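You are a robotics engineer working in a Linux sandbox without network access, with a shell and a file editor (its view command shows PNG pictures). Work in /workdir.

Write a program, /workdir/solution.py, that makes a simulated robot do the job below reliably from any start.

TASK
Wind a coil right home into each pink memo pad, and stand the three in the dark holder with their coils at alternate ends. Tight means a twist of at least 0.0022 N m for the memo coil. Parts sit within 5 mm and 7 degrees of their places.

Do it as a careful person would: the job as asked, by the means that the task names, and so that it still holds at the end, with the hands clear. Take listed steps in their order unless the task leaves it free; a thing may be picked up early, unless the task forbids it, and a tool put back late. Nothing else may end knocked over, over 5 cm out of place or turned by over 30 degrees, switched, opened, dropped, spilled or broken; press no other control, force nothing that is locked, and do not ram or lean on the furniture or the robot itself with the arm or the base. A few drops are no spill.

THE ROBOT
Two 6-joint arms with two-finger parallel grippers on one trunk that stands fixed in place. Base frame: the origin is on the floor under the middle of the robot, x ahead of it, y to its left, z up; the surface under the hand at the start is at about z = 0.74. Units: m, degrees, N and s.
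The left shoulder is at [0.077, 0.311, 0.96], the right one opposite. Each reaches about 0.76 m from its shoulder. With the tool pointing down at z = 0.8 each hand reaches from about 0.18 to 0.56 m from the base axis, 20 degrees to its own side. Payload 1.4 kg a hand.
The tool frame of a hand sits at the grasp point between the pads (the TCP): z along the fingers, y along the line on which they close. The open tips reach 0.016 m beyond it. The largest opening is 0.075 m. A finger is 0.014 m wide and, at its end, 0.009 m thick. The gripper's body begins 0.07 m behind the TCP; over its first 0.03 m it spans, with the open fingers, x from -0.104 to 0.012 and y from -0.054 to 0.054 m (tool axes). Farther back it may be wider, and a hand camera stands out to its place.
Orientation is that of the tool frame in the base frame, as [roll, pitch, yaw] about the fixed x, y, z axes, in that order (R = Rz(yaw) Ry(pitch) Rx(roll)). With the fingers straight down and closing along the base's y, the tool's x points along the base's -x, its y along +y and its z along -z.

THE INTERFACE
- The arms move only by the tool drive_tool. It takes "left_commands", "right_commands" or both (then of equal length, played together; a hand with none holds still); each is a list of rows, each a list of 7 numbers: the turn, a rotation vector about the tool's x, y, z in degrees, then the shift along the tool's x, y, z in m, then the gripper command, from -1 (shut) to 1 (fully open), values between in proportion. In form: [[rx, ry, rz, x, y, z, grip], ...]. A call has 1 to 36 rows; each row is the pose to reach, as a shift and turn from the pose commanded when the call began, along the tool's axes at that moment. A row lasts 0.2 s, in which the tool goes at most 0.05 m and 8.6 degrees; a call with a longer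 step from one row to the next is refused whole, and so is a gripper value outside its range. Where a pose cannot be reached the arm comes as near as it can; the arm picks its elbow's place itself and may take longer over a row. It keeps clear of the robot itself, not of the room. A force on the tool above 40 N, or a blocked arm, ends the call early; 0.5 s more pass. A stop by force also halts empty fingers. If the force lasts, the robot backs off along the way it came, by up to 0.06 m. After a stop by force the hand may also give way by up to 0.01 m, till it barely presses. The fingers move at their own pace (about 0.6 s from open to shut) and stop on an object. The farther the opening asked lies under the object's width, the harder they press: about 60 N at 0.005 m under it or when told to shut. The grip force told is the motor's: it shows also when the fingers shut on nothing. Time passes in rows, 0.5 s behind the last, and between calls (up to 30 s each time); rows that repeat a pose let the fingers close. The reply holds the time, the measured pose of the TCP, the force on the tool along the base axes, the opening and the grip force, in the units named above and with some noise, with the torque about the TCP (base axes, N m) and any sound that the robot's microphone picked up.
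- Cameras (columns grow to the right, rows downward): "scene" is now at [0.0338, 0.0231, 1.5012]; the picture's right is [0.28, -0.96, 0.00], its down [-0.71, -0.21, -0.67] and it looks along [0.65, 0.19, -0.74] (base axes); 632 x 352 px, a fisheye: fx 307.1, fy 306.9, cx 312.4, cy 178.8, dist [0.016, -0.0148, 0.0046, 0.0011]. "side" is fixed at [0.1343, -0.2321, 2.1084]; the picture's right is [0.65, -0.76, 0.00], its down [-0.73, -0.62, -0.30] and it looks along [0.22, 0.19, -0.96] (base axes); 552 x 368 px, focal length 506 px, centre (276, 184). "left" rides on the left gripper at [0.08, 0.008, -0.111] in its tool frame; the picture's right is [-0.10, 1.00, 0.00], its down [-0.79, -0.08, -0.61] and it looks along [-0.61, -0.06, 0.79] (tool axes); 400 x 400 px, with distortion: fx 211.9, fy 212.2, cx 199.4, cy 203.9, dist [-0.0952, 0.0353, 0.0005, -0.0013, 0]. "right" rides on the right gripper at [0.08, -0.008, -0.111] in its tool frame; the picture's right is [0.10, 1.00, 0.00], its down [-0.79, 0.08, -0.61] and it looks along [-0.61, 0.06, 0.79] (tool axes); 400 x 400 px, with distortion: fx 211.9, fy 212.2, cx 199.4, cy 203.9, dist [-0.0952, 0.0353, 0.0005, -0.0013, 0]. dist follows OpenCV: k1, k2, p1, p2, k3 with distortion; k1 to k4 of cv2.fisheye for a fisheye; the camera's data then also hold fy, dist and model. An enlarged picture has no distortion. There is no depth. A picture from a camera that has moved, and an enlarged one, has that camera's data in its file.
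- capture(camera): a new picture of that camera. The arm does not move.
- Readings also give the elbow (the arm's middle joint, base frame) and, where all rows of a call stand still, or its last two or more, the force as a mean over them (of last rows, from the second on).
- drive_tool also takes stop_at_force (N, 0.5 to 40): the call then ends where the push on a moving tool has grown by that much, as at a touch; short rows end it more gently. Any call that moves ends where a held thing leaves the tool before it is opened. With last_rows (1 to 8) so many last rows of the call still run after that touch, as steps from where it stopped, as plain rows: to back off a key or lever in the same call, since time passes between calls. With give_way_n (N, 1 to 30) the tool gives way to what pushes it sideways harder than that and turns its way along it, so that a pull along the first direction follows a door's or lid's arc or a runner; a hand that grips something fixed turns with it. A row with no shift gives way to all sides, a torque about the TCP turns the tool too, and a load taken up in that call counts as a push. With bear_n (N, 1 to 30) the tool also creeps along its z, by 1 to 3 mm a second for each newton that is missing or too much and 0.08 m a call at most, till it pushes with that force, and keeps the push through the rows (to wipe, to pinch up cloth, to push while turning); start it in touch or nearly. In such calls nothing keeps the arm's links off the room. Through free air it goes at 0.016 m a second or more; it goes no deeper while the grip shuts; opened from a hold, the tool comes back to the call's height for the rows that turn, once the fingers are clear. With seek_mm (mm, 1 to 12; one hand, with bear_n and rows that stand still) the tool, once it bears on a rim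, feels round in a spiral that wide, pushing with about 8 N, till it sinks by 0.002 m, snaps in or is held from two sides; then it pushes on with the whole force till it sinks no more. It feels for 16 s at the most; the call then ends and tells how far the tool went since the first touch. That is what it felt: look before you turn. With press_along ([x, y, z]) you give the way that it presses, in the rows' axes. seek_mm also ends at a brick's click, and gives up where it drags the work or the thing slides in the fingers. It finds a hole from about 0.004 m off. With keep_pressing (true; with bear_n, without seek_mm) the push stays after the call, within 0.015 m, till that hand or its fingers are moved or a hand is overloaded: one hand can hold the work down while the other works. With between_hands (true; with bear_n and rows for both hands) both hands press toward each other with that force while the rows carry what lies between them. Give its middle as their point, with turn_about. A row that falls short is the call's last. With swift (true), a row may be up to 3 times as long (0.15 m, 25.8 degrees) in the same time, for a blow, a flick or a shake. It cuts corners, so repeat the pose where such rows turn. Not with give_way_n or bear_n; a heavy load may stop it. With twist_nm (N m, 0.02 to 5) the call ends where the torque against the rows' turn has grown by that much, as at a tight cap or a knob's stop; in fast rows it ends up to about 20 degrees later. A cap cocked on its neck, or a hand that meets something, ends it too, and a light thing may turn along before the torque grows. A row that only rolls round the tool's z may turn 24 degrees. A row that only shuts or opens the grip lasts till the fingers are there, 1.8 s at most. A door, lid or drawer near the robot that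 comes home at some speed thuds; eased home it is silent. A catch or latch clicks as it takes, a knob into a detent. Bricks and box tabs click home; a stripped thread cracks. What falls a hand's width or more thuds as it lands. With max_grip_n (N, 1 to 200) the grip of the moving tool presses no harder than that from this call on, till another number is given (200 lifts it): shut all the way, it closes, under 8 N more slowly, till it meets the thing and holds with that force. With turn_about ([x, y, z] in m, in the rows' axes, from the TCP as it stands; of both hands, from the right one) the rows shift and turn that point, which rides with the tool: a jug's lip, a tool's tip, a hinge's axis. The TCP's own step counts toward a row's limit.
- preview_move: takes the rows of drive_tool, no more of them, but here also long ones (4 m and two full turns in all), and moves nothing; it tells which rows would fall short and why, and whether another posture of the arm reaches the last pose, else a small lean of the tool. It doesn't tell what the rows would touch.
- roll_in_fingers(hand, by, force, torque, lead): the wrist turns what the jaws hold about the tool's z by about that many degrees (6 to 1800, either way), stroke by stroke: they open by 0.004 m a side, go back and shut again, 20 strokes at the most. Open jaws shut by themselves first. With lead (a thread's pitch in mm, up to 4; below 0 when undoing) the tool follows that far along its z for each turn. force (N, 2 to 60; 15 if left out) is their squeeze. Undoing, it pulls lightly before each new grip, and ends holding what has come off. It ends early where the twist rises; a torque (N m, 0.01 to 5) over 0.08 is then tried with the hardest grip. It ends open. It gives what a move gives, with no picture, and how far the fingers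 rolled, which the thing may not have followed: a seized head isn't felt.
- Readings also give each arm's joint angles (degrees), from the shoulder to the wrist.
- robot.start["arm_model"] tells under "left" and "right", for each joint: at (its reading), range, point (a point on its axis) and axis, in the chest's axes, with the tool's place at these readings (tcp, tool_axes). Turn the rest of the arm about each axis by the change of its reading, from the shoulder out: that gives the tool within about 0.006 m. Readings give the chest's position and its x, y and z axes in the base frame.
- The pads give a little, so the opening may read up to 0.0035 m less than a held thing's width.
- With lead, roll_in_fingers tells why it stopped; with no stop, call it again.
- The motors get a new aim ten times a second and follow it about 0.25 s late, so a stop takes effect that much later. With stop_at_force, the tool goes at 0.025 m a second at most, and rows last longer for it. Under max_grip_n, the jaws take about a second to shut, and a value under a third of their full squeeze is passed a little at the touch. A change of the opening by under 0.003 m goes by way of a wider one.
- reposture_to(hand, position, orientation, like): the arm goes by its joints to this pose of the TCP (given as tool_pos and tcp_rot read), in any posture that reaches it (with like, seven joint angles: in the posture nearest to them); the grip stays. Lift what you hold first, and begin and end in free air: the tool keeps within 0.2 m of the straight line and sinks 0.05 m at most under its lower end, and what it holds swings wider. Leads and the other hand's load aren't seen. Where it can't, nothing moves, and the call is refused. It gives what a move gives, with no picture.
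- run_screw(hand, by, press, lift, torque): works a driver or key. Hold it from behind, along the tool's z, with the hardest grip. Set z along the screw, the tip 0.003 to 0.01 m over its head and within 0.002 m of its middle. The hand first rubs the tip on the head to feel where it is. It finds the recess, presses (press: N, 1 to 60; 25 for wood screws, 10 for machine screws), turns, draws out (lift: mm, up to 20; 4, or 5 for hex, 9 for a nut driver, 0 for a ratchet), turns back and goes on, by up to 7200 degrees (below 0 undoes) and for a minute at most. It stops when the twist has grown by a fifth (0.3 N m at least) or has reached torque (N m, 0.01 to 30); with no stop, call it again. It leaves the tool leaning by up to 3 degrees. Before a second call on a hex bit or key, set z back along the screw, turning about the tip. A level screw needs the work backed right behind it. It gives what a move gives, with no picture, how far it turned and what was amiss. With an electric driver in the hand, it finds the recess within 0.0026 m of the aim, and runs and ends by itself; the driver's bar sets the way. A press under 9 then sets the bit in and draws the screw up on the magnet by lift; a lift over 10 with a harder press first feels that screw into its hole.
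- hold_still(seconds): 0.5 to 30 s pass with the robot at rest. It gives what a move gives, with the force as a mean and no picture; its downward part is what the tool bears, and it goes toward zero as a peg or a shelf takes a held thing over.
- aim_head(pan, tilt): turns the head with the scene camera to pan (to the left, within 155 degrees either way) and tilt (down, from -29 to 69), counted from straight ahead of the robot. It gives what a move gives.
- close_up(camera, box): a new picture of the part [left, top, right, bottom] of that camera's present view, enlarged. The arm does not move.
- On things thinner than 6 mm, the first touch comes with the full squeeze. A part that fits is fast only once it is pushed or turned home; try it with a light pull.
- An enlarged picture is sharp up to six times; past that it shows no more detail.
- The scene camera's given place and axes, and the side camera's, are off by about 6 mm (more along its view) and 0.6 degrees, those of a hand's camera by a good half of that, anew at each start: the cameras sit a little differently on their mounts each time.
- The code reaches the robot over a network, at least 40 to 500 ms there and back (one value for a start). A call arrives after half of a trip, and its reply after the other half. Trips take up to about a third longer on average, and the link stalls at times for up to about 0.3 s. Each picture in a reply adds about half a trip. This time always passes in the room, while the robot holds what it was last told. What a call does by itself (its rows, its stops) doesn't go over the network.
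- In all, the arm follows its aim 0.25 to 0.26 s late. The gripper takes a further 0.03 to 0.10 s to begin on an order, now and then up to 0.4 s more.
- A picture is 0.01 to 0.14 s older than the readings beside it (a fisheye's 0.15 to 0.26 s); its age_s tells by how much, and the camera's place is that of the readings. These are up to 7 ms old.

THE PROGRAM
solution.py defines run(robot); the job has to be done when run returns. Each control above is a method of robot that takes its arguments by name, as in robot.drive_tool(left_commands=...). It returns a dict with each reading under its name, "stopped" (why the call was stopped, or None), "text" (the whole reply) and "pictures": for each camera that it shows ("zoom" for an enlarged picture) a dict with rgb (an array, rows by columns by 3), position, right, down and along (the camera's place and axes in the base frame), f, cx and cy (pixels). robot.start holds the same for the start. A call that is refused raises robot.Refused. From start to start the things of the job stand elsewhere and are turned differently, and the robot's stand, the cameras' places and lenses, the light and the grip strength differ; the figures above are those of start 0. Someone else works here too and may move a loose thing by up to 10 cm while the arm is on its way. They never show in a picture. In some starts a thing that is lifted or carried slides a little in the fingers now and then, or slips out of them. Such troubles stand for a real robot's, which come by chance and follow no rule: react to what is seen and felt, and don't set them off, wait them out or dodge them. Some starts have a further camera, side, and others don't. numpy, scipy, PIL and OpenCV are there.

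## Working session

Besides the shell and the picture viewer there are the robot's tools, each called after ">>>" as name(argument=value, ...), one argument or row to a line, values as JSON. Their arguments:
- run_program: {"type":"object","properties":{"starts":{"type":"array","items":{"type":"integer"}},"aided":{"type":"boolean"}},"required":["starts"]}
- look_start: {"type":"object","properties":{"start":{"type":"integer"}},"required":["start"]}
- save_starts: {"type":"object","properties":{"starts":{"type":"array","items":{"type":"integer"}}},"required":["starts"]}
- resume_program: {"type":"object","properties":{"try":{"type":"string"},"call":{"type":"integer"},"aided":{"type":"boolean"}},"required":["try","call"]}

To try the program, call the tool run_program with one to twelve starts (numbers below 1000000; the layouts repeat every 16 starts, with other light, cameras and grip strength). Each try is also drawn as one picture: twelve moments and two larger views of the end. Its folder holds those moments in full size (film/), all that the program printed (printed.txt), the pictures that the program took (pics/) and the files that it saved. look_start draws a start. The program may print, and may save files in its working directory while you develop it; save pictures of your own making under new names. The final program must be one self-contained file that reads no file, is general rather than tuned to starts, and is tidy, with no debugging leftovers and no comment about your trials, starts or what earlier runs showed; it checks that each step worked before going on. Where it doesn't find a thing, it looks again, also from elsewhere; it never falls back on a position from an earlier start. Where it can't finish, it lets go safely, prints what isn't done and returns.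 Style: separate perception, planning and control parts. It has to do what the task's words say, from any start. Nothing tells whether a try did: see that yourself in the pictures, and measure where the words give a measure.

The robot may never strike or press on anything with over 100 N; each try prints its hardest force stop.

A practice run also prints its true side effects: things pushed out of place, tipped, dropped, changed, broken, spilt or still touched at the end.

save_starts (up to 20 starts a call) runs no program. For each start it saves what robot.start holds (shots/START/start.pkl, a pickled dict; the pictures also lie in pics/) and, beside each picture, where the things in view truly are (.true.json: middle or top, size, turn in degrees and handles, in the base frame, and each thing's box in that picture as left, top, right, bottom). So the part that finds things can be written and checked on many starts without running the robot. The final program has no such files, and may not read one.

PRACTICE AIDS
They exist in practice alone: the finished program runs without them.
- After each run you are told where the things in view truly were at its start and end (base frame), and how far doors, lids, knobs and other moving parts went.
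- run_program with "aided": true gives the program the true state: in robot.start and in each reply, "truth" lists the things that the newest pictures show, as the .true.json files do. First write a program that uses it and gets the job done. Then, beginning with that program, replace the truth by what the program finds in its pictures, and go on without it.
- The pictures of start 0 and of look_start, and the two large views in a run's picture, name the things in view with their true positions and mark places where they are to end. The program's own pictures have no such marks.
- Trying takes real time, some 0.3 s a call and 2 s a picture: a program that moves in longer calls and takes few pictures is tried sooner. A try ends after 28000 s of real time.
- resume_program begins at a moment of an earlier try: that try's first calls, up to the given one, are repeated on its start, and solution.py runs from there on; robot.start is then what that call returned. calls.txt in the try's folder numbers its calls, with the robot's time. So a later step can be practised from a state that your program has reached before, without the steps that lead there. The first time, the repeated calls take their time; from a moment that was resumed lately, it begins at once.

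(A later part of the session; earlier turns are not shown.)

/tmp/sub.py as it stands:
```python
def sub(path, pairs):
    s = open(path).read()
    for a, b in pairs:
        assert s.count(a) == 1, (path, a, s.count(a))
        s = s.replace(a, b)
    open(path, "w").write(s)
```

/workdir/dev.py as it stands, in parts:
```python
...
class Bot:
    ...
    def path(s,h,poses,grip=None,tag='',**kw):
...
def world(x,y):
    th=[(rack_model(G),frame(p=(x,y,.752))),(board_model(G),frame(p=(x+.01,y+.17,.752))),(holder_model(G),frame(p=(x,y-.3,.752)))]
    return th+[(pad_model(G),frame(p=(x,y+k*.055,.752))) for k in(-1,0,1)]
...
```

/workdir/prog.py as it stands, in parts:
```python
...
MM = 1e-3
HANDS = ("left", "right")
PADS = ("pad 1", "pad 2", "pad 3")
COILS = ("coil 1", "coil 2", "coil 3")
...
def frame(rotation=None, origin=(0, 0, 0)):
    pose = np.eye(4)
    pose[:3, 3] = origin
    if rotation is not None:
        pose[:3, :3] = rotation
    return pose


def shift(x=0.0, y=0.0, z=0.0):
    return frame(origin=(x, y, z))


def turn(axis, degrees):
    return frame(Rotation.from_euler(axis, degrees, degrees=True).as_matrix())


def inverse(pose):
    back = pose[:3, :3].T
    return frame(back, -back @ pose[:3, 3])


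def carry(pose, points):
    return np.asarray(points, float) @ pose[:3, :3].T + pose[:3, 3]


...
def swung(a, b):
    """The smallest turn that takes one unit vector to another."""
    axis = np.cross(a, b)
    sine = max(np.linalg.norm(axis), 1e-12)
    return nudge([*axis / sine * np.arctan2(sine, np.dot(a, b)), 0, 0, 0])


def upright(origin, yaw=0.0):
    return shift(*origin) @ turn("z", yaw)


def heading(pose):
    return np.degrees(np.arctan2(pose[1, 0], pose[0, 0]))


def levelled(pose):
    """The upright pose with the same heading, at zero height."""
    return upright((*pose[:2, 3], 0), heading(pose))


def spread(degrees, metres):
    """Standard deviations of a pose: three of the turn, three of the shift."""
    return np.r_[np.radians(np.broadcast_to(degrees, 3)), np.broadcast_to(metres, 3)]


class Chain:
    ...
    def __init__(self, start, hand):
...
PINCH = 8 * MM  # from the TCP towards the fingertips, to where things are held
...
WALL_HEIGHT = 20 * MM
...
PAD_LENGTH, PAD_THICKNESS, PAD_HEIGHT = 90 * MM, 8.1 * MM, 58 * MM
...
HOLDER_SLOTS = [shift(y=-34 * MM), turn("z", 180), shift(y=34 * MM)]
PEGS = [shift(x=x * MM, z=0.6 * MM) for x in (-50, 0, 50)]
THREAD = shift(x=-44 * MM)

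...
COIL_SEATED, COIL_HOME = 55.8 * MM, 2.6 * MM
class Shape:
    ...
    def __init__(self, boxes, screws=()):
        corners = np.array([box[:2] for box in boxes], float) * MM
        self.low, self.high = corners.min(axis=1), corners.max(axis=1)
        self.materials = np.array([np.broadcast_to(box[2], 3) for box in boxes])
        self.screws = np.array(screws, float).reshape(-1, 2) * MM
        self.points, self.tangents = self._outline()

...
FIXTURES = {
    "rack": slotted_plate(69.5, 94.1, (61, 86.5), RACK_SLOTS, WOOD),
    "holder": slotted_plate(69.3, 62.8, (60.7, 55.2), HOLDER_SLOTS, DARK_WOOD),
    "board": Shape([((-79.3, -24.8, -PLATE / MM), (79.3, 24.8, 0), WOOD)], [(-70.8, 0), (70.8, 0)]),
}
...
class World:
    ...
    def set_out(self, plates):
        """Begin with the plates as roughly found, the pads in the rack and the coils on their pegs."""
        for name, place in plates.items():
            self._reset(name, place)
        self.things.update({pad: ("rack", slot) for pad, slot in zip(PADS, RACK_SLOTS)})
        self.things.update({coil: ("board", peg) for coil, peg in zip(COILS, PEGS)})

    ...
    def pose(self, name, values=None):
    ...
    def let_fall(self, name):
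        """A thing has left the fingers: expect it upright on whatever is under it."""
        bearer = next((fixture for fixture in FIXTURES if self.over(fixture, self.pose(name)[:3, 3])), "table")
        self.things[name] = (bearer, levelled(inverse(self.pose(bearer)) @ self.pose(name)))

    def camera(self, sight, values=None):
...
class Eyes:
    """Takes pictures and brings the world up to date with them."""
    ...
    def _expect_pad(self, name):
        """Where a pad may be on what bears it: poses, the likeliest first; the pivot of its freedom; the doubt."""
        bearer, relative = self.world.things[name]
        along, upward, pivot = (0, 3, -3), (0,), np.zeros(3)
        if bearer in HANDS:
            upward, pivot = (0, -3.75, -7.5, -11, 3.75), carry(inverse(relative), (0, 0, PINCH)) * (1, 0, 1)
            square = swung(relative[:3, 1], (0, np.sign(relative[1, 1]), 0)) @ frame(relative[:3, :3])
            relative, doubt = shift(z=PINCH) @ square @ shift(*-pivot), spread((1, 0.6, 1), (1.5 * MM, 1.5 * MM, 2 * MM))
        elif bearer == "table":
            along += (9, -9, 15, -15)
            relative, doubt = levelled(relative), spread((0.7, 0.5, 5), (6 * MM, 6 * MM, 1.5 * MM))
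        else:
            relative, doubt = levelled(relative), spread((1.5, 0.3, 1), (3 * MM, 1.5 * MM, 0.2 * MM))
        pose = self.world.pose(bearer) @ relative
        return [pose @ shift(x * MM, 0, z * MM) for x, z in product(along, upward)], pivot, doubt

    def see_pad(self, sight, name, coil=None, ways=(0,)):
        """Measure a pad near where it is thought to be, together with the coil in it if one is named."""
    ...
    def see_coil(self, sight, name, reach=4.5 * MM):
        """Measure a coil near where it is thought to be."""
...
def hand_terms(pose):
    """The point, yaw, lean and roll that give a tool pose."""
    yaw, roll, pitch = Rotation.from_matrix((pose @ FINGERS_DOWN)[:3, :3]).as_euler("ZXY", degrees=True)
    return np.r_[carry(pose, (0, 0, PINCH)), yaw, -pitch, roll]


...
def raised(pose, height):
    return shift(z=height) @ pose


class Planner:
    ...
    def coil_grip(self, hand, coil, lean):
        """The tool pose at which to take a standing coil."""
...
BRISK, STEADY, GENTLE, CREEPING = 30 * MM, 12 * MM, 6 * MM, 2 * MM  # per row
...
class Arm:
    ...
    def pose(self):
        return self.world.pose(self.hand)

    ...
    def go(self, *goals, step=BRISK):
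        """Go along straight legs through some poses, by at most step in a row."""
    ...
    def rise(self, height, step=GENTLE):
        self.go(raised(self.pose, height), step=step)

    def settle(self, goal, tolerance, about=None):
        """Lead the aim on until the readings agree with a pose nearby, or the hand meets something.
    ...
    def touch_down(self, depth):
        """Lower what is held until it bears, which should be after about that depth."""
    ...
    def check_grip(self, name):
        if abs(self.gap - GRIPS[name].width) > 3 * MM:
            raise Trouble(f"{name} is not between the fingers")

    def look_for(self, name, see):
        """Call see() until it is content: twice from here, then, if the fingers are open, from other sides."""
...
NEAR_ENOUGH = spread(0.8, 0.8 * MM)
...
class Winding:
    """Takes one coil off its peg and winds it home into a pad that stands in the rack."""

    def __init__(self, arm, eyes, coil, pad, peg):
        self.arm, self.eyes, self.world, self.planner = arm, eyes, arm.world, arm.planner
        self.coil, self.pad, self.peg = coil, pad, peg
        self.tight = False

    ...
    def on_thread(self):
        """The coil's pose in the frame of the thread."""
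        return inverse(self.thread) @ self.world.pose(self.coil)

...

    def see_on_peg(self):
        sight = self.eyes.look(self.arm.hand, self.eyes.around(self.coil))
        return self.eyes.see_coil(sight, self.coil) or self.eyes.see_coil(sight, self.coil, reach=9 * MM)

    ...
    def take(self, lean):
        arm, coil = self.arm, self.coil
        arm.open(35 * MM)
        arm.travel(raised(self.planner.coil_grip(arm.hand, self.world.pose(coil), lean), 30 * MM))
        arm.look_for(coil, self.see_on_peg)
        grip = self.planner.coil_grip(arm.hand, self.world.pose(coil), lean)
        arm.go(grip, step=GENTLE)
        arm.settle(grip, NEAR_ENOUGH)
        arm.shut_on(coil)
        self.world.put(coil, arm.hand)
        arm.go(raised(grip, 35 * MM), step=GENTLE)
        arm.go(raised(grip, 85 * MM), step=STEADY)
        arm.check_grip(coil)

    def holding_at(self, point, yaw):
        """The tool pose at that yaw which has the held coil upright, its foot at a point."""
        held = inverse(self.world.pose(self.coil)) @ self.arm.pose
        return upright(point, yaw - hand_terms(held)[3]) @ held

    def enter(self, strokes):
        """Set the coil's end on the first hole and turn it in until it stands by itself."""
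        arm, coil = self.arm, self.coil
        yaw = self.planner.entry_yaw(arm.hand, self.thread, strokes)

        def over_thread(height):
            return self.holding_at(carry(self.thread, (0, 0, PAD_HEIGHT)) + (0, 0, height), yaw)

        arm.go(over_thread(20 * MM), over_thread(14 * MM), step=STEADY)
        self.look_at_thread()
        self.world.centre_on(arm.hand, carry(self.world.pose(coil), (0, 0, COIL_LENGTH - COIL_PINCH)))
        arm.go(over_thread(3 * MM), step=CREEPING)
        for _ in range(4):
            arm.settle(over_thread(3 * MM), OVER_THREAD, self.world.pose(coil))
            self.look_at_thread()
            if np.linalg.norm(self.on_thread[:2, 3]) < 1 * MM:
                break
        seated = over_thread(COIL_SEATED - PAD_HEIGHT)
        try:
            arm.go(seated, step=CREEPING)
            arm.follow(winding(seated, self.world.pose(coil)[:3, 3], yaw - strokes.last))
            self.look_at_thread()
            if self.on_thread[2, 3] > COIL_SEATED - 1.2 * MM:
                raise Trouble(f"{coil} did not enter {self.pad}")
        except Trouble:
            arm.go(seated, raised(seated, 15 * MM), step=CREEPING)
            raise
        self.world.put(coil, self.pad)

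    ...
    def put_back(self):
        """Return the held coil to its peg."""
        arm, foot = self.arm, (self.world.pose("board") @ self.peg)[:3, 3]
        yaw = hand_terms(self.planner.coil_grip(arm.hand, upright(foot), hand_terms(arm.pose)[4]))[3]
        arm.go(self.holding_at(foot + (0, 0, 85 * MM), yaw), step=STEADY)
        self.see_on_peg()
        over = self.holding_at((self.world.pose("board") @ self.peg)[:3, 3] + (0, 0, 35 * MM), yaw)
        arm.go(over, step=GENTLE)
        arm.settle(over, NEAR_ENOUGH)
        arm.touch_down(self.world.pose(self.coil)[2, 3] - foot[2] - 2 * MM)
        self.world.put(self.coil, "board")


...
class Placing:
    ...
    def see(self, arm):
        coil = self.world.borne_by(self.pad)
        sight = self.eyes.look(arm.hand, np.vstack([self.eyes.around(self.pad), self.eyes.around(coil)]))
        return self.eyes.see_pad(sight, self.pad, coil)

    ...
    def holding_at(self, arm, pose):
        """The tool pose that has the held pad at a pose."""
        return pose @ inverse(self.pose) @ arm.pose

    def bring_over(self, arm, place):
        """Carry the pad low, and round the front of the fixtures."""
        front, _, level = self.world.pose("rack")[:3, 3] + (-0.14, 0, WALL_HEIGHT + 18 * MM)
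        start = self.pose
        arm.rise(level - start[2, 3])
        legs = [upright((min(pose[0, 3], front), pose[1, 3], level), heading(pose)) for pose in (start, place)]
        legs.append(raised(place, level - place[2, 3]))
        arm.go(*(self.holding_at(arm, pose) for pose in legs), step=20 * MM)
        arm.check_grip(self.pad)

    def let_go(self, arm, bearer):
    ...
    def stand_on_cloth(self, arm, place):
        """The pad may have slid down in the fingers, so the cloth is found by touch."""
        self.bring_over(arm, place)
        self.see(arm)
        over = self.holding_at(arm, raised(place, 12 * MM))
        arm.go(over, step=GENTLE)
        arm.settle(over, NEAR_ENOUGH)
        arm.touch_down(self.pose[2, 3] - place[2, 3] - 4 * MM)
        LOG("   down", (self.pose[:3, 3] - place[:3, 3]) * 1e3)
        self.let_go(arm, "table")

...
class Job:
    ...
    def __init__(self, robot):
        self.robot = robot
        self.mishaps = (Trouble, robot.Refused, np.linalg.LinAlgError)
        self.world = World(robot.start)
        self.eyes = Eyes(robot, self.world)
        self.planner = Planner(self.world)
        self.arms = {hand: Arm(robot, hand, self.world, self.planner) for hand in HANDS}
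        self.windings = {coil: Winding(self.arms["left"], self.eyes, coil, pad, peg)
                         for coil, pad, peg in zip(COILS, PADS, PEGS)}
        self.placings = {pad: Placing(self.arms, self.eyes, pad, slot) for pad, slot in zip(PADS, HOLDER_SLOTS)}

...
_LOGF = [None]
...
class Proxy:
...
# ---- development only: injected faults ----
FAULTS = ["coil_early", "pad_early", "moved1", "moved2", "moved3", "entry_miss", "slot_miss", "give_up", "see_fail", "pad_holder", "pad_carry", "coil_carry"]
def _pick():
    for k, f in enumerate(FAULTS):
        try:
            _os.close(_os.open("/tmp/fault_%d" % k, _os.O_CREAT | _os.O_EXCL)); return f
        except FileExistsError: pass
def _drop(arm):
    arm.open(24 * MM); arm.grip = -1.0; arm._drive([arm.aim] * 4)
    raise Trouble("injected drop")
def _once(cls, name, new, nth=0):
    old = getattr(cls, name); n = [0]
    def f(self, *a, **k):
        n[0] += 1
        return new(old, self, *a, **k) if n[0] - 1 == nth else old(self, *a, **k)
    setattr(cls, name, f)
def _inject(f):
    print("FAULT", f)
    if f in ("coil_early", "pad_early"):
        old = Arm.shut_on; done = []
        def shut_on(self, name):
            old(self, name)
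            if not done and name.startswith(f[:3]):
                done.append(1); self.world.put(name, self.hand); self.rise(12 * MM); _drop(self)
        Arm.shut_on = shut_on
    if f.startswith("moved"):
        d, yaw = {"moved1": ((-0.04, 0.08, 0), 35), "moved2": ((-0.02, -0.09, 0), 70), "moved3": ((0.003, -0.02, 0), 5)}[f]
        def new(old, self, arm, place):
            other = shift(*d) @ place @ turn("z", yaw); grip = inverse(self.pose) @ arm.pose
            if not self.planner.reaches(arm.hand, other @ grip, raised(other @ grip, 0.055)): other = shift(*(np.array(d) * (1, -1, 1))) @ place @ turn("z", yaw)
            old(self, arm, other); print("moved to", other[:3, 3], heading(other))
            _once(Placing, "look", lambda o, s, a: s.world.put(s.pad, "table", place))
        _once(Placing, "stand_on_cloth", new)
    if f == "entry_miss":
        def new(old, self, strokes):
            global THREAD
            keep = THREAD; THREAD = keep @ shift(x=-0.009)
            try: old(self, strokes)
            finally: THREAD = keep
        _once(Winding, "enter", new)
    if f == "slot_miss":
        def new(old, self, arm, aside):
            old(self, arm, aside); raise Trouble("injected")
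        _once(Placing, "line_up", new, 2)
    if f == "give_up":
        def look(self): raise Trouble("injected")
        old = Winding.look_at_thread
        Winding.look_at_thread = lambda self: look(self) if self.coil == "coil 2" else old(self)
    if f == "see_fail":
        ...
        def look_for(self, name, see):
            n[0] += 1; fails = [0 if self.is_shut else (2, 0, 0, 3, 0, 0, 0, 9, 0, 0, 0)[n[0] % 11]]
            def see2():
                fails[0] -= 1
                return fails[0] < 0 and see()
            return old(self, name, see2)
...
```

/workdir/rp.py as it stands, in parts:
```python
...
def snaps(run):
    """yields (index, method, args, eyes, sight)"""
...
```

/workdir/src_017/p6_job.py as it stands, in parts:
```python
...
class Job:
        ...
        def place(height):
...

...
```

```bash
cd /workdir
python3 - <<'E'
import sys; sys.path.insert(0, "/tmp")
from sub import sub
sub("src/p1_geometry.py", [
('''PEGS = [shift(x=x * MM, z=0.6 * MM) for x in (-50, 0, 50)]
''', '''PEGS = {coil: shift(x=x * MM, z=0.6 * MM) for coil, x in zip(COILS, (-50, 0, 50))}
''')])
sub("src/p3_world.py", [
('''for coil, peg in zip(COILS, PEGS)})''', '''for coil, peg in PEGS.items()})'''),
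('''        """A thing has left the fingers: expect it upright on whatever is under it."""
        bearer = next((fixture for fixture in FIXTURES if self.over(fixture, self.pose(name)[:3, 3])), "table")
        self.things[name] = (bearer, levelled(inverse(self.pose(bearer)) @ self.pose(name)))
''', '''        """A thing has left the fingers: a coil is to be sought on its peg, a pad on whatever is under it."""
        if name in COILS:
            self.things[name] = ("board", PEGS[name])
        else:
            bearer = next((fixture for fixture in FIXTURES if self.over(fixture, self.pose(name)[:3, 3])), "table")
            self.things[name] = (bearer, levelled(inverse(self.pose(bearer)) @ self.pose(name)))
'''),
('''            upward, pivot = (0, -3.75, -7.5, -11, 3.75), carry(inverse(relative), (0, 0, PINCH)) * (1, 0, 1)
            square = swung(relative[:3, 1], (0, np.sign(relative[1, 1]), 0)) @ frame(relative[:3, :3])
            relative, doubt = shift(z=PINCH) @ square @ shift(*-pivot), spread((1, 0.6, 1), (1.5 * MM, 1.5 * MM, 2 * MM))
''', '''            upward += (-3.75, -7.5, -11.25, -15, -18.75, 3.75)
            pivot = carry(inverse(relative), (0, 0, PINCH)) * (1, 0, 1)
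            square = swung(relative[:3, 1], (0, np.sign(relative[1, 1]), 0)) @ frame(relative[:3, :3])
            relative = shift(z=PINCH) @ square @ shift(*-pivot)
            doubt = spread((1, 0.6, 1), (1.5 * MM, 1.5 * MM, 2 * MM))
''')])
sub("src/p6_job.py", [
('''    def __init__(self, arm, eyes, coil, pad, peg):
''', '''    def __init__(self, arm, eyes, coil, pad):
'''),
('''        self.coil, self.pad, self.peg = coil, pad, peg
''', '''        self.coil, self.pad = coil, pad
'''),
('''    def see_on_peg(self):
''', '''    def see_coil(self):
'''),
('''        arm.look_for(coil, self.see_on_peg)
''', '''        arm.look_for(coil, self.see_coil)
'''),
('''        arm.check_grip(coil)

''', '''        arm.check_grip(coil)
        self.see_coil()

'''),
('''        arm.go(over_thread(20 * MM), over_thread(14 * MM), step=STEADY)
''', '''        clear = raised(arm.pose, max(0.0, PAD_HEIGHT + 20 * MM - self.on_thread[2, 3]))
        arm.go(clear, over_thread(20 * MM), over_thread(14 * MM), step=STEADY)
'''),
('''            if self.on_thread[2, 3] > COIL_SEATED - 1.2 * MM:
''', '''            if self.on_thread[2, 3] > COIL_SEATED - 1.2 * MM or np.linalg.norm(self.on_thread[:2, 3]) > 3.5 * MM:
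'''),
('''        arm, foot = self.arm, (self.world.pose("board") @ self.peg)[:3, 3]
        yaw = hand_terms(self.planner.coil_grip(arm.hand, upright(foot), hand_terms(arm.pose)[4]))[3]
        arm.go(self.holding_at(foot + (0, 0, 85 * MM), yaw), step=STEADY)
        self.see_on_peg()
        over = self.holding_at((self.world.pose("board") @ self.peg)[:3, 3] + (0, 0, 35 * MM), yaw)
        arm.go(over, step=GENTLE)
        arm.settle(over, NEAR_ENOUGH)
        arm.touch_down(self.world.pose(self.coil)[2, 3] - foot[2] - 2 * MM)
''', '''        arm, peg = self.arm, self.world.pose("board") @ PEGS[self.coil]
        yaw = hand_terms(self.planner.coil_grip(arm.hand, peg, hand_terms(arm.pose)[4]))[3]
        arm.go(self.holding_at(carry(peg, (0, 0, 85 * MM)), yaw), step=STEADY)
        self.see_coil()
        over = self.holding_at(carry(peg, (0, 0, 35 * MM)), yaw)
        arm.go(over, step=GENTLE)
        arm.settle(over, NEAR_ENOUGH)
        arm.touch_down(self.world.pose(self.coil)[2, 3] - peg[2, 3] - 2 * MM)
'''),
('''        """Carry the pad low, and round the front of the fixtures."""
        front, _, level = self.world.pose("rack")[:3, 3] + (-0.14, 0, WALL_HEIGHT + 18 * MM)
        start = self.pose
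        arm.rise(level - start[2, 3])
        legs = [upright((min(pose[0, 3], front), pose[1, 3], level), heading(pose)) for pose in (start, place)]
        legs.append(raised(place, level - place[2, 3]))
        arm.go(*(self.holding_at(arm, pose) for pose in legs), step=20 * MM)
        arm.check_grip(self.pad)
''', '''        """Carry the pad low and round the front of the fixtures, where it is seen how it hangs in the fingers."""
        front, _, level = self.world.pose("rack")[:3, 3] + (-0.14, 0, WALL_HEIGHT + 18 * MM)
        legs = [upright((min(pose[0, 3], front), pose[1, 3], level), heading(pose)) for pose in (self.pose, place)]
        arm.rise(level - self.pose[2, 3])
        arm.go(*(self.holding_at(arm, pose) for pose in legs), step=20 * MM)
        arm.check_grip(self.pad)
        self.see(arm)
        arm.go(*(self.holding_at(arm, pose) for pose in (legs[-1], raised(place, level - place[2, 3]))), step=STEADY)
'''),
('''        self.bring_over(arm, place)
        self.see(arm)
''', '''        self.bring_over(arm, place)
'''),
('''        self.windings = {coil: Winding(self.arms["left"], self.eyes, coil, pad, peg)
                         for coil, pad, peg in zip(COILS, PADS, PEGS)}
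''', '''        self.windings = {coil: Winding(self.arms["left"], self.eyes, coil, pad) for coil, pad in zip(COILS, PADS)}
'''),
])
sub("src/faults.py", [
('''FAULTS = ["coil_early", "pad_early", "moved1", "moved2", "moved3", "entry_miss", "slot_miss", "give_up", "see_fail", "pad_holder", "pad_carry", "coil_carry"]''',
 '''FAULTS = ["coil_early", "coil_high", "entry_miss", "entry_beside"]'''),
('''        except FileExistsError: pass
''', '''        except FileExistsError: pass
    return "none"
'''),
('''    if f in ("coil_early", "pad_early"):''', '''    if f in ("coil_early", "pad_early", "coil_high"):'''),
('''self.rise(12 * MM); _drop(self)''', '''self.rise(30 * MM if f == "coil_high" else 12 * MM); _drop(self)'''),
('''    if f == "entry_miss":
        def new(old, self, strokes):
            global THREAD
            keep = THREAD; THREAD = keep @ shift(x=-0.009)
            try: old(self, strokes)
            finally: THREAD = keep
        _once(Winding, "enter", new)
''', '''    if f in ("entry_miss", "entry_beside"):
        def new(old, self, strokes):
            keep = Winding.holding_at; d = (0.005, 0, 0) if f == "entry_miss" else (-0.009, 0, 0)
            Winding.holding_at = lambda s, point, yaw: keep(s, point + d, yaw)
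            try: old(self, strokes)
            finally: Winding.holding_at = keep
        _once(Winding, "enter", new)
''')])
E
rm -f /tmp/fault_*; ./build.sh solution.py src/dev.py src/faults.py; cp solution.py prog.py; python3 -c "import prog"
cat > ts5.py <<'E'
# re-fit the first look at each held pad, compare with truth
import sys,io; import prog, rp, numpy as np
from prog import *
for run in sys.argv[1:]:
    last=None; out=[]
    for i,m,a,make in rp.snaps(run):
        eyes,sight,truth=make(); w=eyes.world
        if m!='see_pad' or len(a)<2: continue
        key=(a[0],w.bearer(a[0]))
        if key!=last and key[1] in HANDS:
            prog._LOGF[0]=io.StringIO(); p0=w.pose(a[0]); ok=eyes.see_pad(sight,*a); p=w.pose(a[0])@shift(z=PAD_HEIGHT/2)
            c=min((x for x in truth if 'pad' in x['name']),key=lambda x:np.linalg.norm(np.array(x['centre'])-p[:3,3]))
            out.append("%s moved %.0f err %.0f%s"%(key[1][0],(w.pose(a[0])-p0)[2,3]*1e3,(p[2,3]-c['centre'][2])*1e3,'' if ok else ' FAIL'))
        last=key
    print(run,'; '.join(out))
E
for r in 020_start30 020_start25 020_start28 020_start26 020_start24 020_start27 020_start34 020_start35; do python3 ts5.py $r & done; wait
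```

```text
020_start28 l moved -15 err 1; r moved 1 err 0; l moved -1 err 2; r moved 1 err 1
020_start25 r moved -18 err -6; l moved 2 err 1; r moved -1 err -1; l moved -7 err -1; r moved 0 err -1
020_start26 l moved -5 err 2; r moved -2 err -1; l moved 1 err 2; r moved 0 err 1; l moved -3 err 1; r moved 1 err 2
020_start27 r moved -11 err -2; r moved 1 err -3; l moved 1 err -3; r moved -0 err -3; l moved -0 err -3; r moved 1 err -2
020_start24 r moved 3 err -4; r moved 0 err -5; l moved 1 err -4; r moved 1 err -5; l moved -0 err -5; r moved 1 err -5
020_start35 l moved 0 err 4; r moved 0 err 3; l moved 0 err 4; r moved 0 err 2; l moved -0 err 3; r moved 0 err 3
020_start34 r moved -1 err -5; l moved 1 err -4; r moved 0 err -6; l moved -1 err -5; r moved 0 err -5; r moved 1 err -5
020_start30 l moved -1 err -1; r moved -17 err -0; l moved 0 err 0; r moved -7 err -1; l moved -5 err 1; r moved 2 err -1
```

```bash
cd /workdir
cat > ts6.py <<'E'
# first looks at held pads: compare variants of the pitch guesses
import sys,io,time; import prog, rp, numpy as np
from prog import *
old=Eyes._expect_pad
def make_new(pitches,dp):
    def f(self,name):
        poses,pivot,doubt=old(self,name)
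        if self.world.bearer(name) in HANDS:
            doubt=doubt.copy(); doubt[1]=np.radians(dp)
            poses=[p@shift(*pivot)@turn('y',a)@shift(*-pivot) for a in pitches for p in poses]
        return poses,pivot,doubt
    return f
for run in sys.argv[1:]:
    last=None
    for i,m,a,make in rp.snaps(run):
        eyes,sight,truth=make(); w=eyes.world
        if m!='see_pad' or len(a)<2: continue
        key=(a[0],w.bearer(a[0]))
        if key!=last and key[1] in HANDS:
            out=[]
            for pitches,dp in (((0,),0.6),((0,),1.5),((0,4,-4),1.0)):
                eyes,sight,truth=make(); w=eyes.world; Eyes._expect_pad=make_new(pitches,dp); t0=time.process_time()
                prog._LOGF[0]=io.StringIO(); p0=w.pose(a[0]); ok=eyes.see_pad(sight,*a); p=w.pose(a[0])@shift(z=PAD_HEIGHT/2)
                c=min((x for x in truth if 'pad' in x['name']),key=lambda x:np.linalg.norm(np.array(x['centre'])-p[:3,3]))
                e=(p[:3,3]-c['centre'])*1e3-(0,0,(w.pose('table')[2,3]-0.74)*1e3)
                out.append("z%+3.0f pitch%+5.1f (%.0fs)"%(e[2],np.degrees(np.arcsin(p[2,0])),time.process_time()-t0))
            print(run[9:],key[1][0],'tilt',c['tilt'],' | '.join(out),flush=True)
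        last=key
E
nproc; for r in 020_start30 020_start25 020_start26 019_start19 019_start22 019_start23 019_start15 019_start13; do OMP_NUM_THREADS=1 python3 ts6.py $r > /tmp/o_$r.txt & done; wait; cat /tmp/o_0*.txt
```

```text
2
13 l tilt 1 z +1 pitch -0.5 (4s) | z +1 pitch -0.5 (4s) | z +1 pitch -0.5 (14s)
13 r tilt 1 z +0 pitch +0.3 (4s) | z +0 pitch +0.3 (4s) | z +0 pitch +0.3 (12s)
13 l tilt 1 z +0 pitch -0.3 (4s) | z +0 pitch -0.3 (4s) | z +0 pitch -0.3 (12s)
13 r tilt 0 z +0 pitch -0.1 (4s) | z +0 pitch -0.1 (4s) | z +2 pitch +0.9 (14s)
13 l tilt 1 z +0 pitch -0.6 (4s) | z +0 pitch -0.6 (4s) | z +0 pitch -0.6 (13s)
13 r tilt 1 z +0 pitch -0.5 (4s) | z +0 pitch -0.6 (4s) | z +0 pitch -0.5 (11s)
15 l tilt 1 z +3 pitch -0.1 (4s) | z +3 pitch +0.1 (4s) | z +3 pitch +0.1 (14s)
15 r tilt 0 z +1 pitch +0.3 (4s) | z +1 pitch +0.3 (4s) | z +1 pitch +0.3 (12s)
15 l tilt 0 z +2 pitch -0.2 (4s) | z +2 pitch -0.2 (4s) | z +1 pitch -0.5 (12s)
15 r tilt 0 z -0 pitch +0.0 (4s) | z -0 pitch +0.0 (4s) | z -0 pitch +0.0 (14s)
15 l tilt 0 z +0 pitch -0.2 (4s) | z +1 pitch +0.0 (5s) | z -0 pitch -0.3 (13s)
15 r tilt 0 z +1 pitch -0.3 (4s) | z +1 pitch -0.4 (4s) | z +1 pitch -0.4 (11s)
19 l tilt 0 z +0 pitch -0.3 (4s) | z -0 pitch -0.6 (4s) | z -1 pitch -0.9 (14s)
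19 r tilt 0 z +0 pitch -0.7 (4s) | z -0 pitch -0.8 (4s) | z -0 pitch -0.8 (12s)
19 l tilt 0 z +1 pitch -0.5 (4s) | z +1 pitch -0.5 (4s) | z +1 pitch -0.5 (11s)
19 r tilt 1 z +1 pitch +0.5 (4s) | z +1 pitch +0.3 (4s) | z +1 pitch +0.5 (14s)
19 l tilt 0 z -0 pitch -0.4 (4s) | z -1 pitch -0.5 (5s) | z -0 pitch -0.4 (13s)
19 r tilt 0 z +0 pitch +0.0 (4s) | z +0 pitch +0.0 (4s) | z +0 pitch +0.0 (11s)
22 r tilt 0 z +1 pitch -0.1 (4s) | z +1 pitch -0.1 (4s) | z +1 pitch -0.1 (15s)
22 l tilt 0 z -1 pitch -0.6 (4s) | z +0 pitch -0.2 (4s) | z -1 pitch -1.0 (11s)
22 r tilt 1 z +0 pitch -0.7 (4s) | z +0 pitch -0.8 (4s) | z -0 pitch -0.8 (12s)
22 l tilt 0 z +0 pitch +0.0 (4s) | z +0 pitch +0.1 (4s) | z +0 pitch +0.0 (14s)
22 r tilt 0 z +1 pitch -0.2 (4s) | z +1 pitch -0.3 (5s) | z +1 pitch -0.3 (13s)
23 r tilt 1 z +0 pitch -1.1 (4s) | z +0 pitch -1.4 (4s) | z -0 pitch -1.6 (14s)
23 l tilt 0 z +0 pitch -0.4 (4s) | z +0 pitch -0.4 (4s) | z +0 pitch -0.4 (11s)
23 r tilt 1 z -0 pitch +0.4 (4s) | z -0 pitch +0.4 (4s) | z -0 pitch +0.4 (11s)
23 l tilt 0 z +0 pitch -0.2 (4s) | z +0 pitch -0.2 (4s) | z +0 pitch -0.2 (14s)
23 r tilt 1 z +0 pitch -0.7 (4s) | z +0 pitch -0.7 (4s) | z +0 pitch -0.7 (13s)
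25 r tilt 6 z -5 pitch +0.7 (4s) | z +0 pitch +5.6 (4s) | z -1 pitch +5.1 (14s)
25 l tilt 1 z +2 pitch +0.2 (4s) | z +2 pitch +0.2 (4s) | z +2 pitch +0.2 (11s)
25 r tilt 0 z +0 pitch +0.1 (4s) | z +0 pitch +0.2 (3s) | z +0 pitch +0.2 (11s)
25 l tilt 0 z +0 pitch -0.4 (4s) | z -2 pitch -1.4 (4s) | z +0 pitch -0.4 (12s)
25 r tilt 1 z +0 pitch +0.1 (5s) | z +0 pitch +0.0 (4s) | z +0 pitch +0.0 (13s)
26 l tilt 1 z +1 pitch -1.1 (4s) | z +1 pitch -1.1 (4s) | z +1 pitch -1.1 (14s)
26 r tilt 0 z -1 pitch -0.3 (4s) | z -0 pitch +0.1 (4s) | z -0 pitch +0.2 (11s)
26 l tilt 1 z +1 pitch -0.3 (4s) | z +1 pitch -0.3 (4s) | z +1 pitch -0.3 (11s)
26 r tilt 0 z -0 pitch +0.0 (4s) | z +1 pitch +0.4 (4s) | z +1 pitch +0.3 (12s)
26 l tilt 1 z +0 pitch -1.0 (5s) | z -0 pitch -1.1 (4s) | z -0 pitch -1.1 (13s)
26 r tilt 1 z +0 pitch -0.8 (3s) | z +0 pitch -0.8 (4s) | z +1 pitch -0.1 (10s)
30 l tilt 0 z -0 pitch -0.3 (4s) | z -0 pitch -0.4 (4s) | z -0 pitch -0.5 (14s)
30 r tilt 3 z +1 pitch -3.3 (4s) | z +0 pitch -3.4 (4s) | z +0 pitch -3.4 (11s)
30 l tilt 0 z +1 pitch -0.1 (4s) | z +1 pitch -0.1 (4s) | z +1 pitch -0.1 (11s)
30 r tilt 0 z +0 pitch -0.2 (3s) | z -0 pitch -0.2 (4s) | z -0 pitch -0.2 (13s)
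30 l tilt 1 z +2 pitch -0.1 (4s) | z +2 pitch -0.1 (4s) | z +2 pitch -0.1 (13s)
30 r tilt 0 z -0 pitch -0.1 (3s) | z -0 pitch -0.1 (4s) | z +0 pitch +1.1 (10s)
```

```bash
cd /workdir; sed -i 's/doubt = spread((1, 0.6, 1), (1.5 \* MM/doubt = spread((1, 1.5, 1), (1.5 * MM/' src/p3_world.py; grep -n "spread((1, " src/p3_world.py; rm -f /tmp/fault_*; ./build.sh solution.py src/dev.py src/faults.py; cp solution.py prog.py; python3 -c "import prog"; df -h /workdir | tail -1
```

```text
301:            doubt = spread((1, 1.5, 1), (1.5 * MM, 1.5 * MM, 2 * MM))
/dev/vda        252G  4.3G   77G   6% /
```

>>> run_program(
  starts=[36,37,38,39,40,41,42,43,44,45,46,47],
  aided=true,
)

```text
start 36: the program ran to its end; ended at 1328 s after 570 calls; force stops 0; side effects: none; picture: runs/021_start36/film.png
truly, at the start (base frame, m): punched memo pad middle [0.515, 0.025, 0.781], turned 0.0 degrees; punched memo pad middle [0.515, 0.08, 0.781], turned 0.0 degrees; punched memo pad middle [0.515, 0.135, 0.781], turned 0.0 degrees; memo coil middle [0.475, 0.25, 0.79], turned -90.0 degrees; memo coil middle [0.525, 0.25, 0.79], turned -90.0 degrees; memo coil middle [0.575, 0.25, 0.79], turned -90.0 degrees
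truly, at the end (base frame, m): punched memo pad middle [0.515, -0.254, 0.781], turned 0.0 degrees; punched memo pad middle [0.396, -0.027, 0.75], turned -91.0 degrees; punched memo pad middle [0.513, -0.186, 0.781], turned 0.0 degrees; memo coil middle [0.471, -0.254, 0.792], turned -70.0 degrees; memo coil middle [0.408, 0.016, 0.753], turned -113.0 degrees; memo coil middle [0.469, -0.186, 0.792], turned -70.0 degrees
FAULT none
Trying again: the right arm was stopped: stopped in row 10 (right hand): the held thing left the tool; the commanded pose is now the measured one
Trying again: pad 2 was not found
Trying again: pad 2 was not found
Giving up: pad 2 was not found
Not done: pad 2 does not stand in its place in the holder
real 1192 s

start 37: the program ran to its end; ended at 1285 s after 530 calls; force stops 0; side effects: none; picture: runs/021_start37/film.png
truly, at the start (base frame, m): punched memo pad middle [0.515, 0.025, 0.781], turned 0.0 degrees; punched memo pad middle [0.515, 0.08, 0.781], turned 0.0 degrees; punched memo pad middle [0.515, 0.135, 0.781], turned 0.0 degrees; memo coil middle [0.475, 0.25, 0.79], turned -90.0 degrees; memo coil middle [0.525, 0.25, 0.79], turned -90.0 degrees; memo coil middle [0.575, 0.25, 0.79], turned -90.0 degrees
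truly, at the end (base frame, m): punched memo pad middle [0.513, -0.254, 0.781], turned 0.0 degrees; punched memo pad middle [0.516, -0.22, 0.781], turned -180.0 degrees; punched memo pad middle [0.513, -0.186, 0.781], turned 0.0 degrees; memo coil middle [0.469, -0.254, 0.792], turned -68.0 degrees; memo coil middle [0.56, -0.22, 0.792], turned 111.0 degrees; memo coil middle [0.469, -0.185, 0.792], turned -70.0 degrees
FAULT none
Done: three bound pads stand in the holder.
real 1132 s

start 38: the program ran to its end; ended at 1421 s after 506 calls; force stops 0; side effects: none; picture: runs/021_start38/film.png
truly, at the start (base frame, m): punched memo pad middle [0.515, 0.025, 0.781], turned 0.0 degrees; punched memo pad middle [0.515, 0.08, 0.781], turned 0.0 degrees; punched memo pad middle [0.515, 0.135, 0.781], turned 0.0 degrees; memo coil middle [0.475, 0.25, 0.79], turned -90.0 degrees; memo coil middle [0.525, 0.25, 0.79], turned -90.0 degrees; memo coil middle [0.575, 0.25, 0.79], turned -90.0 degrees
truly, at the end (base frame, m): punched memo pad middle [0.514, -0.254, 0.781], turned 0.0 degrees; punched memo pad middle [0.516, -0.221, 0.781], turned -180.0 degrees; punched memo pad middle [0.513, -0.187, 0.781], turned 0.0 degrees; memo coil middle [0.47, -0.254, 0.792], turned -69.0 degrees; memo coil middle [0.56, -0.221, 0.792], turned 110.0 degrees; memo coil middle [0.469, -0.187, 0.792], turned -69.0 degrees
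FAULT none
Done: three bound pads stand in the holder.
real 1189 s

start 39: the program ran to its end; ended at 1205 s after 497 calls; force stops 0; side effects: none; picture: runs/021_start39/film.png
truly, at the start (base frame, m): punched memo pad middle [0.515, 0.025, 0.781], turned 0.0 degrees; punched memo pad middle [0.515, 0.08, 0.781], turned 0.0 degrees; punched memo pad middle [0.515, 0.135, 0.781], turned 0.0 degrees; memo coil middle [0.475, 0.25, 0.79], turned -90.0 degrees; memo coil middle [0.525, 0.25, 0.79], turned -90.0 degrees; memo coil middle [0.575, 0.25, 0.79], turned -90.0 degrees
truly, at the end (base frame, m): punched memo pad middle [0.515, -0.254, 0.781], turned -1.0 degrees; punched memo pad middle [0.515, -0.221, 0.781], turned 180.0 degrees; punched memo pad middle [0.513, -0.186, 0.781], turned 0.0 degrees; memo coil middle [0.471, -0.254, 0.792], turned -67.0 degrees; memo coil middle [0.559, -0.221, 0.792], turned 112.0 degrees; memo coil middle [0.469, -0.186, 0.792], turned -70.0 degrees
FAULT coil_early
Trying again: injected drop
Done: three bound pads stand in the holder.
real 997 s

start 40: the program ran to its end; ended at 1273 s after 556 calls; force stops 0; side effects: none; picture: runs/021_start40/film.png
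truly, at the start (base frame, m): punched memo pad middle [0.515, 0.025, 0.781], turned 0.0 degrees; punched memo pad middle [0.515, 0.08, 0.781], turned 0.0 degrees; punched memo pad middle [0.515, 0.135, 0.781], turned 0.0 degrees; memo coil middle [0.475, 0.25, 0.79], turned -90.0 degrees; memo coil middle [0.525, 0.25, 0.79], turned -90.0 degrees; memo coil middle [0.575, 0.25, 0.79], turned -90.0 degrees
truly, at the end (base frame, m): punched memo pad middle [0.514, -0.254, 0.781], turned 0.0 degrees; punched memo pad middle [0.517, -0.22, 0.781], turned 179.0 degrees; punched memo pad middle [0.514, -0.186, 0.781], turned 0.0 degrees; memo coil middle [0.47, -0.254, 0.792], turned -70.0 degrees; memo coil middle [0.561, -0.221, 0.793], turned 115.0 degrees; memo coil middle [0.47, -0.186, 0.792], turned -70.0 degrees
FAULT entry_beside
Trying again: coil 1 did not enter pad 1
Done: three bound pads stand in the holder.
real 1130 s

start 41: the program ran to its end; ended at 1280 s after 565 calls; force stops 0; side effects: none; picture: runs/021_start41/film.png
truly, at the start (base frame, m): punched memo pad middle [0.515, 0.025, 0.781], turned 0.0 degrees; punched memo pad middle [0.515, 0.08, 0.781], turned 0.0 degrees; punched memo pad middle [0.515, 0.135, 0.781], turned 0.0 degrees; memo coil middle [0.475, 0.25, 0.79], turned -90.0 degrees; memo coil middle [0.525, 0.25, 0.79], turned -90.0 degrees; memo coil middle [0.575, 0.25, 0.79], turned -90.0 degrees
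truly, at the end (base frame, m): punched memo pad middle [0.514, -0.254, 0.781], turned -1.0 degrees; punched memo pad middle [0.515, -0.221, 0.781], turned 180.0 degrees; punched memo pad middle [0.513, -0.186, 0.781], turned 0.0 degrees; memo coil middle [0.47, -0.253, 0.792], turned -70.0 degrees; memo coil middle [0.559, -0.221, 0.792], turned 110.0 degrees; memo coil middle [0.469, -0.185, 0.792], turned -70.0 degrees
FAULT none
Done: three bound pads stand in the holder.
real 1176 s

start 42: the program ran to its end; ended at 1553 s after 545 calls; force stops 0; side effects: none; picture: runs/021_start42/film.png
truly, at the start (base frame, m): punched memo pad middle [0.465, 0.125, 0.781], turned 0.0 degrees; punched memo pad middle [0.465, 0.18, 0.781], turned 0.0 degrees; punched memo pad middle [0.465, 0.235, 0.781], turned 0.0 degrees; memo coil middle [0.425, 0.35, 0.79], turned -90.0 degrees; memo coil middle [0.475, 0.35, 0.79], turned -90.0 degrees; memo coil middle [0.525, 0.35, 0.79], turned -90.0 degrees
truly, at the end (base frame, m): punched memo pad middle [0.464, -0.154, 0.781], turned 0.0 degrees; punched memo pad middle [0.468, -0.12, 0.781], turned 180.0 degrees; punched memo pad middle [0.465, -0.086, 0.781], turned 0.0 degrees; memo coil middle [0.42, -0.154, 0.792], turned -64.0 degrees; memo coil middle [0.512, -0.121, 0.792], turned 110.0 degrees; memo coil middle [0.421, -0.086, 0.792], turned -70.0 degrees
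FAULT none
Done: three bound pads stand in the holder.
real 1244 s

start 43: the program ran to its end; ended at 1410 s after 586 calls; force stops 0; side effects: none; picture: runs/021_start43/film.png
truly, at the start (base frame, m): punched memo pad middle [0.515, 0.025, 0.781], turned 0.0 degrees; punched memo pad middle [0.515, 0.08, 0.781], turned 0.0 degrees; punched memo pad middle [0.515, 0.135, 0.781], turned 0.0 degrees; memo coil middle [0.475, 0.25, 0.79], turned -90.0 degrees; memo coil middle [0.525, 0.25, 0.79], turned -90.0 degrees; memo coil middle [0.575, 0.25, 0.79], turned -90.0 degrees
truly, at the end (base frame, m): punched memo pad middle [0.514, -0.254, 0.781], turned 0.0 degrees; punched memo pad middle [0.516, -0.22, 0.781], turned -180.0 degrees; punched memo pad middle [0.513, -0.186, 0.781], turned 0.0 degrees; memo coil middle [0.47, -0.254, 0.792], turned -68.0 degrees; memo coil middle [0.56, -0.22, 0.792], turned 110.0 degrees; memo coil middle [0.469, -0.186, 0.792], turned -30.0 degrees
FAULT entry_miss
Trying again: coil 1 did not enter pad 1
Done: three bound pads stand in the holder.
real 1243 s

start 44: the program ran to its end; ended at 1354 s after 601 calls; force stops 0; side effects: none; picture: runs/021_start44/film.png
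truly, at the start (base frame, m): punched memo pad middle [0.515, -0.025, 0.781], turned 0.0 degrees; punched memo pad middle [0.515, 0.03, 0.781], turned 0.0 degrees; punched memo pad middle [0.515, 0.085, 0.781], turned 0.0 degrees; memo coil middle [0.475, 0.2, 0.79], turned -90.0 degrees; memo coil middle [0.525, 0.2, 0.79], turned -90.0 degrees; memo coil middle [0.575, 0.2, 0.79], turned -90.0 degrees
truly, at the end (base frame, m): punched memo pad middle [0.513, -0.304, 0.781], turned 0.0 degrees; punched memo pad middle [0.515, -0.27, 0.781], turned -180.0 degrees; punched memo pad middle [0.513, -0.237, 0.781], turned 0.0 degrees; memo coil middle [0.469, -0.304, 0.792], turned -80.0 degrees; memo coil middle [0.559, -0.27, 0.792], turned 110.0 degrees; memo coil middle [0.469, -0.236, 0.792], turned -39.0 degrees
FAULT none
Trying again: coil 3 did not enter pad 3
Done: three bound pads stand in the holder.
real 1199 s

start 45: the program ran to its end; ended at 1438 s after 570 calls; force stops 0; side effects: none; picture: runs/021_start45/film.png
truly, at the start (base frame, m): punched memo pad middle [0.465, 0.125, 0.781], turned 0.0 degrees; punched memo pad middle [0.465, 0.18, 0.781], turned 0.0 degrees; punched memo pad middle [0.465, 0.235, 0.781], turned 0.0 degrees; memo coil middle [0.425, 0.35, 0.79], turned -90.0 degrees; memo coil middle [0.475, 0.35, 0.79], turned -90.0 degrees; memo coil middle [0.525, 0.35, 0.79], turned -90.0 degrees
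truly, at the end (base frame, m): punched memo pad middle [0.464, -0.155, 0.781], turned 0.0 degrees; punched memo pad middle [0.466, -0.12, 0.781], turned -180.0 degrees; punched memo pad middle [0.463, -0.086, 0.781], turned -1.0 degrees; memo coil middle [0.42, -0.155, 0.792], turned -69.0 degrees; memo coil middle [0.51, -0.12, 0.792], turned 112.0 degrees; memo coil middle [0.419, -0.085, 0.792], turned -70.0 degrees
FAULT coil_high
Trying again: injected drop
Done: three bound pads stand in the holder.
real 1247 s

start 46: the program ran to its end; ended at 1487 s after 567 calls; force stops 0; side effects: none; picture: runs/021_start46/film.png
truly, at the start (base frame, m): punched memo pad middle [0.515, 0.075, 0.781], turned 0.0 degrees; punched memo pad middle [0.515, 0.13, 0.781], turned 0.0 degrees; punched memo pad middle [0.515, 0.185, 0.781], turned 0.0 degrees; memo coil middle [0.475, 0.3, 0.79], turned -90.0 degrees; memo coil middle [0.525, 0.3, 0.79], turned -90.0 degrees; memo coil middle [0.575, 0.3, 0.79], turned -90.0 degrees
truly, at the end (base frame, m): punched memo pad middle [0.514, -0.204, 0.781], turned -1.0 degrees; punched memo pad middle [0.515, -0.17, 0.781], turned -180.0 degrees; punched memo pad middle [0.513, -0.136, 0.781], turned 0.0 degrees; memo coil middle [0.47, -0.203, 0.792], turned -70.0 degrees; memo coil middle [0.559, -0.17, 0.792], turned 110.0 degrees; memo coil middle [0.469, -0.135, 0.792], turned -70.0 degrees
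FAULT none
Done: three bound pads stand in the holder.
real 1270 s

start 47: the program ran to its end; ended at 1246 s after 515 calls; force stops 0; side effects: none; picture: runs/021_start47/film.png
truly, at the start (base frame, m): punched memo pad middle [0.465, 0.125, 0.781], turned 0.0 degrees; punched memo pad middle [0.465, 0.18, 0.781], turned 0.0 degrees; punched memo pad middle [0.465, 0.235, 0.781], turned 0.0 degrees; memo coil middle [0.425, 0.35, 0.79], turned -90.0 degrees; memo coil middle [0.475, 0.35, 0.79], turned -90.0 degrees; memo coil middle [0.525, 0.35, 0.79], turned -90.0 degrees
truly, at the end (base frame, m): punched memo pad middle [0.463, -0.155, 0.781], turned 0.0 degrees; punched memo pad middle [0.467, -0.121, 0.781], turned 180.0 degrees; punched memo pad middle [0.464, -0.086, 0.781], turned 0.0 degrees; memo coil middle [0.419, -0.154, 0.792], turned -70.0 degrees; memo coil middle [0.511, -0.121, 0.792], turned 111.0 degrees; memo coil middle [0.42, -0.086, 0.792], turned -71.0 degrees
FAULT none
Done: three bound pads stand in the holder.
real 1107 s
```

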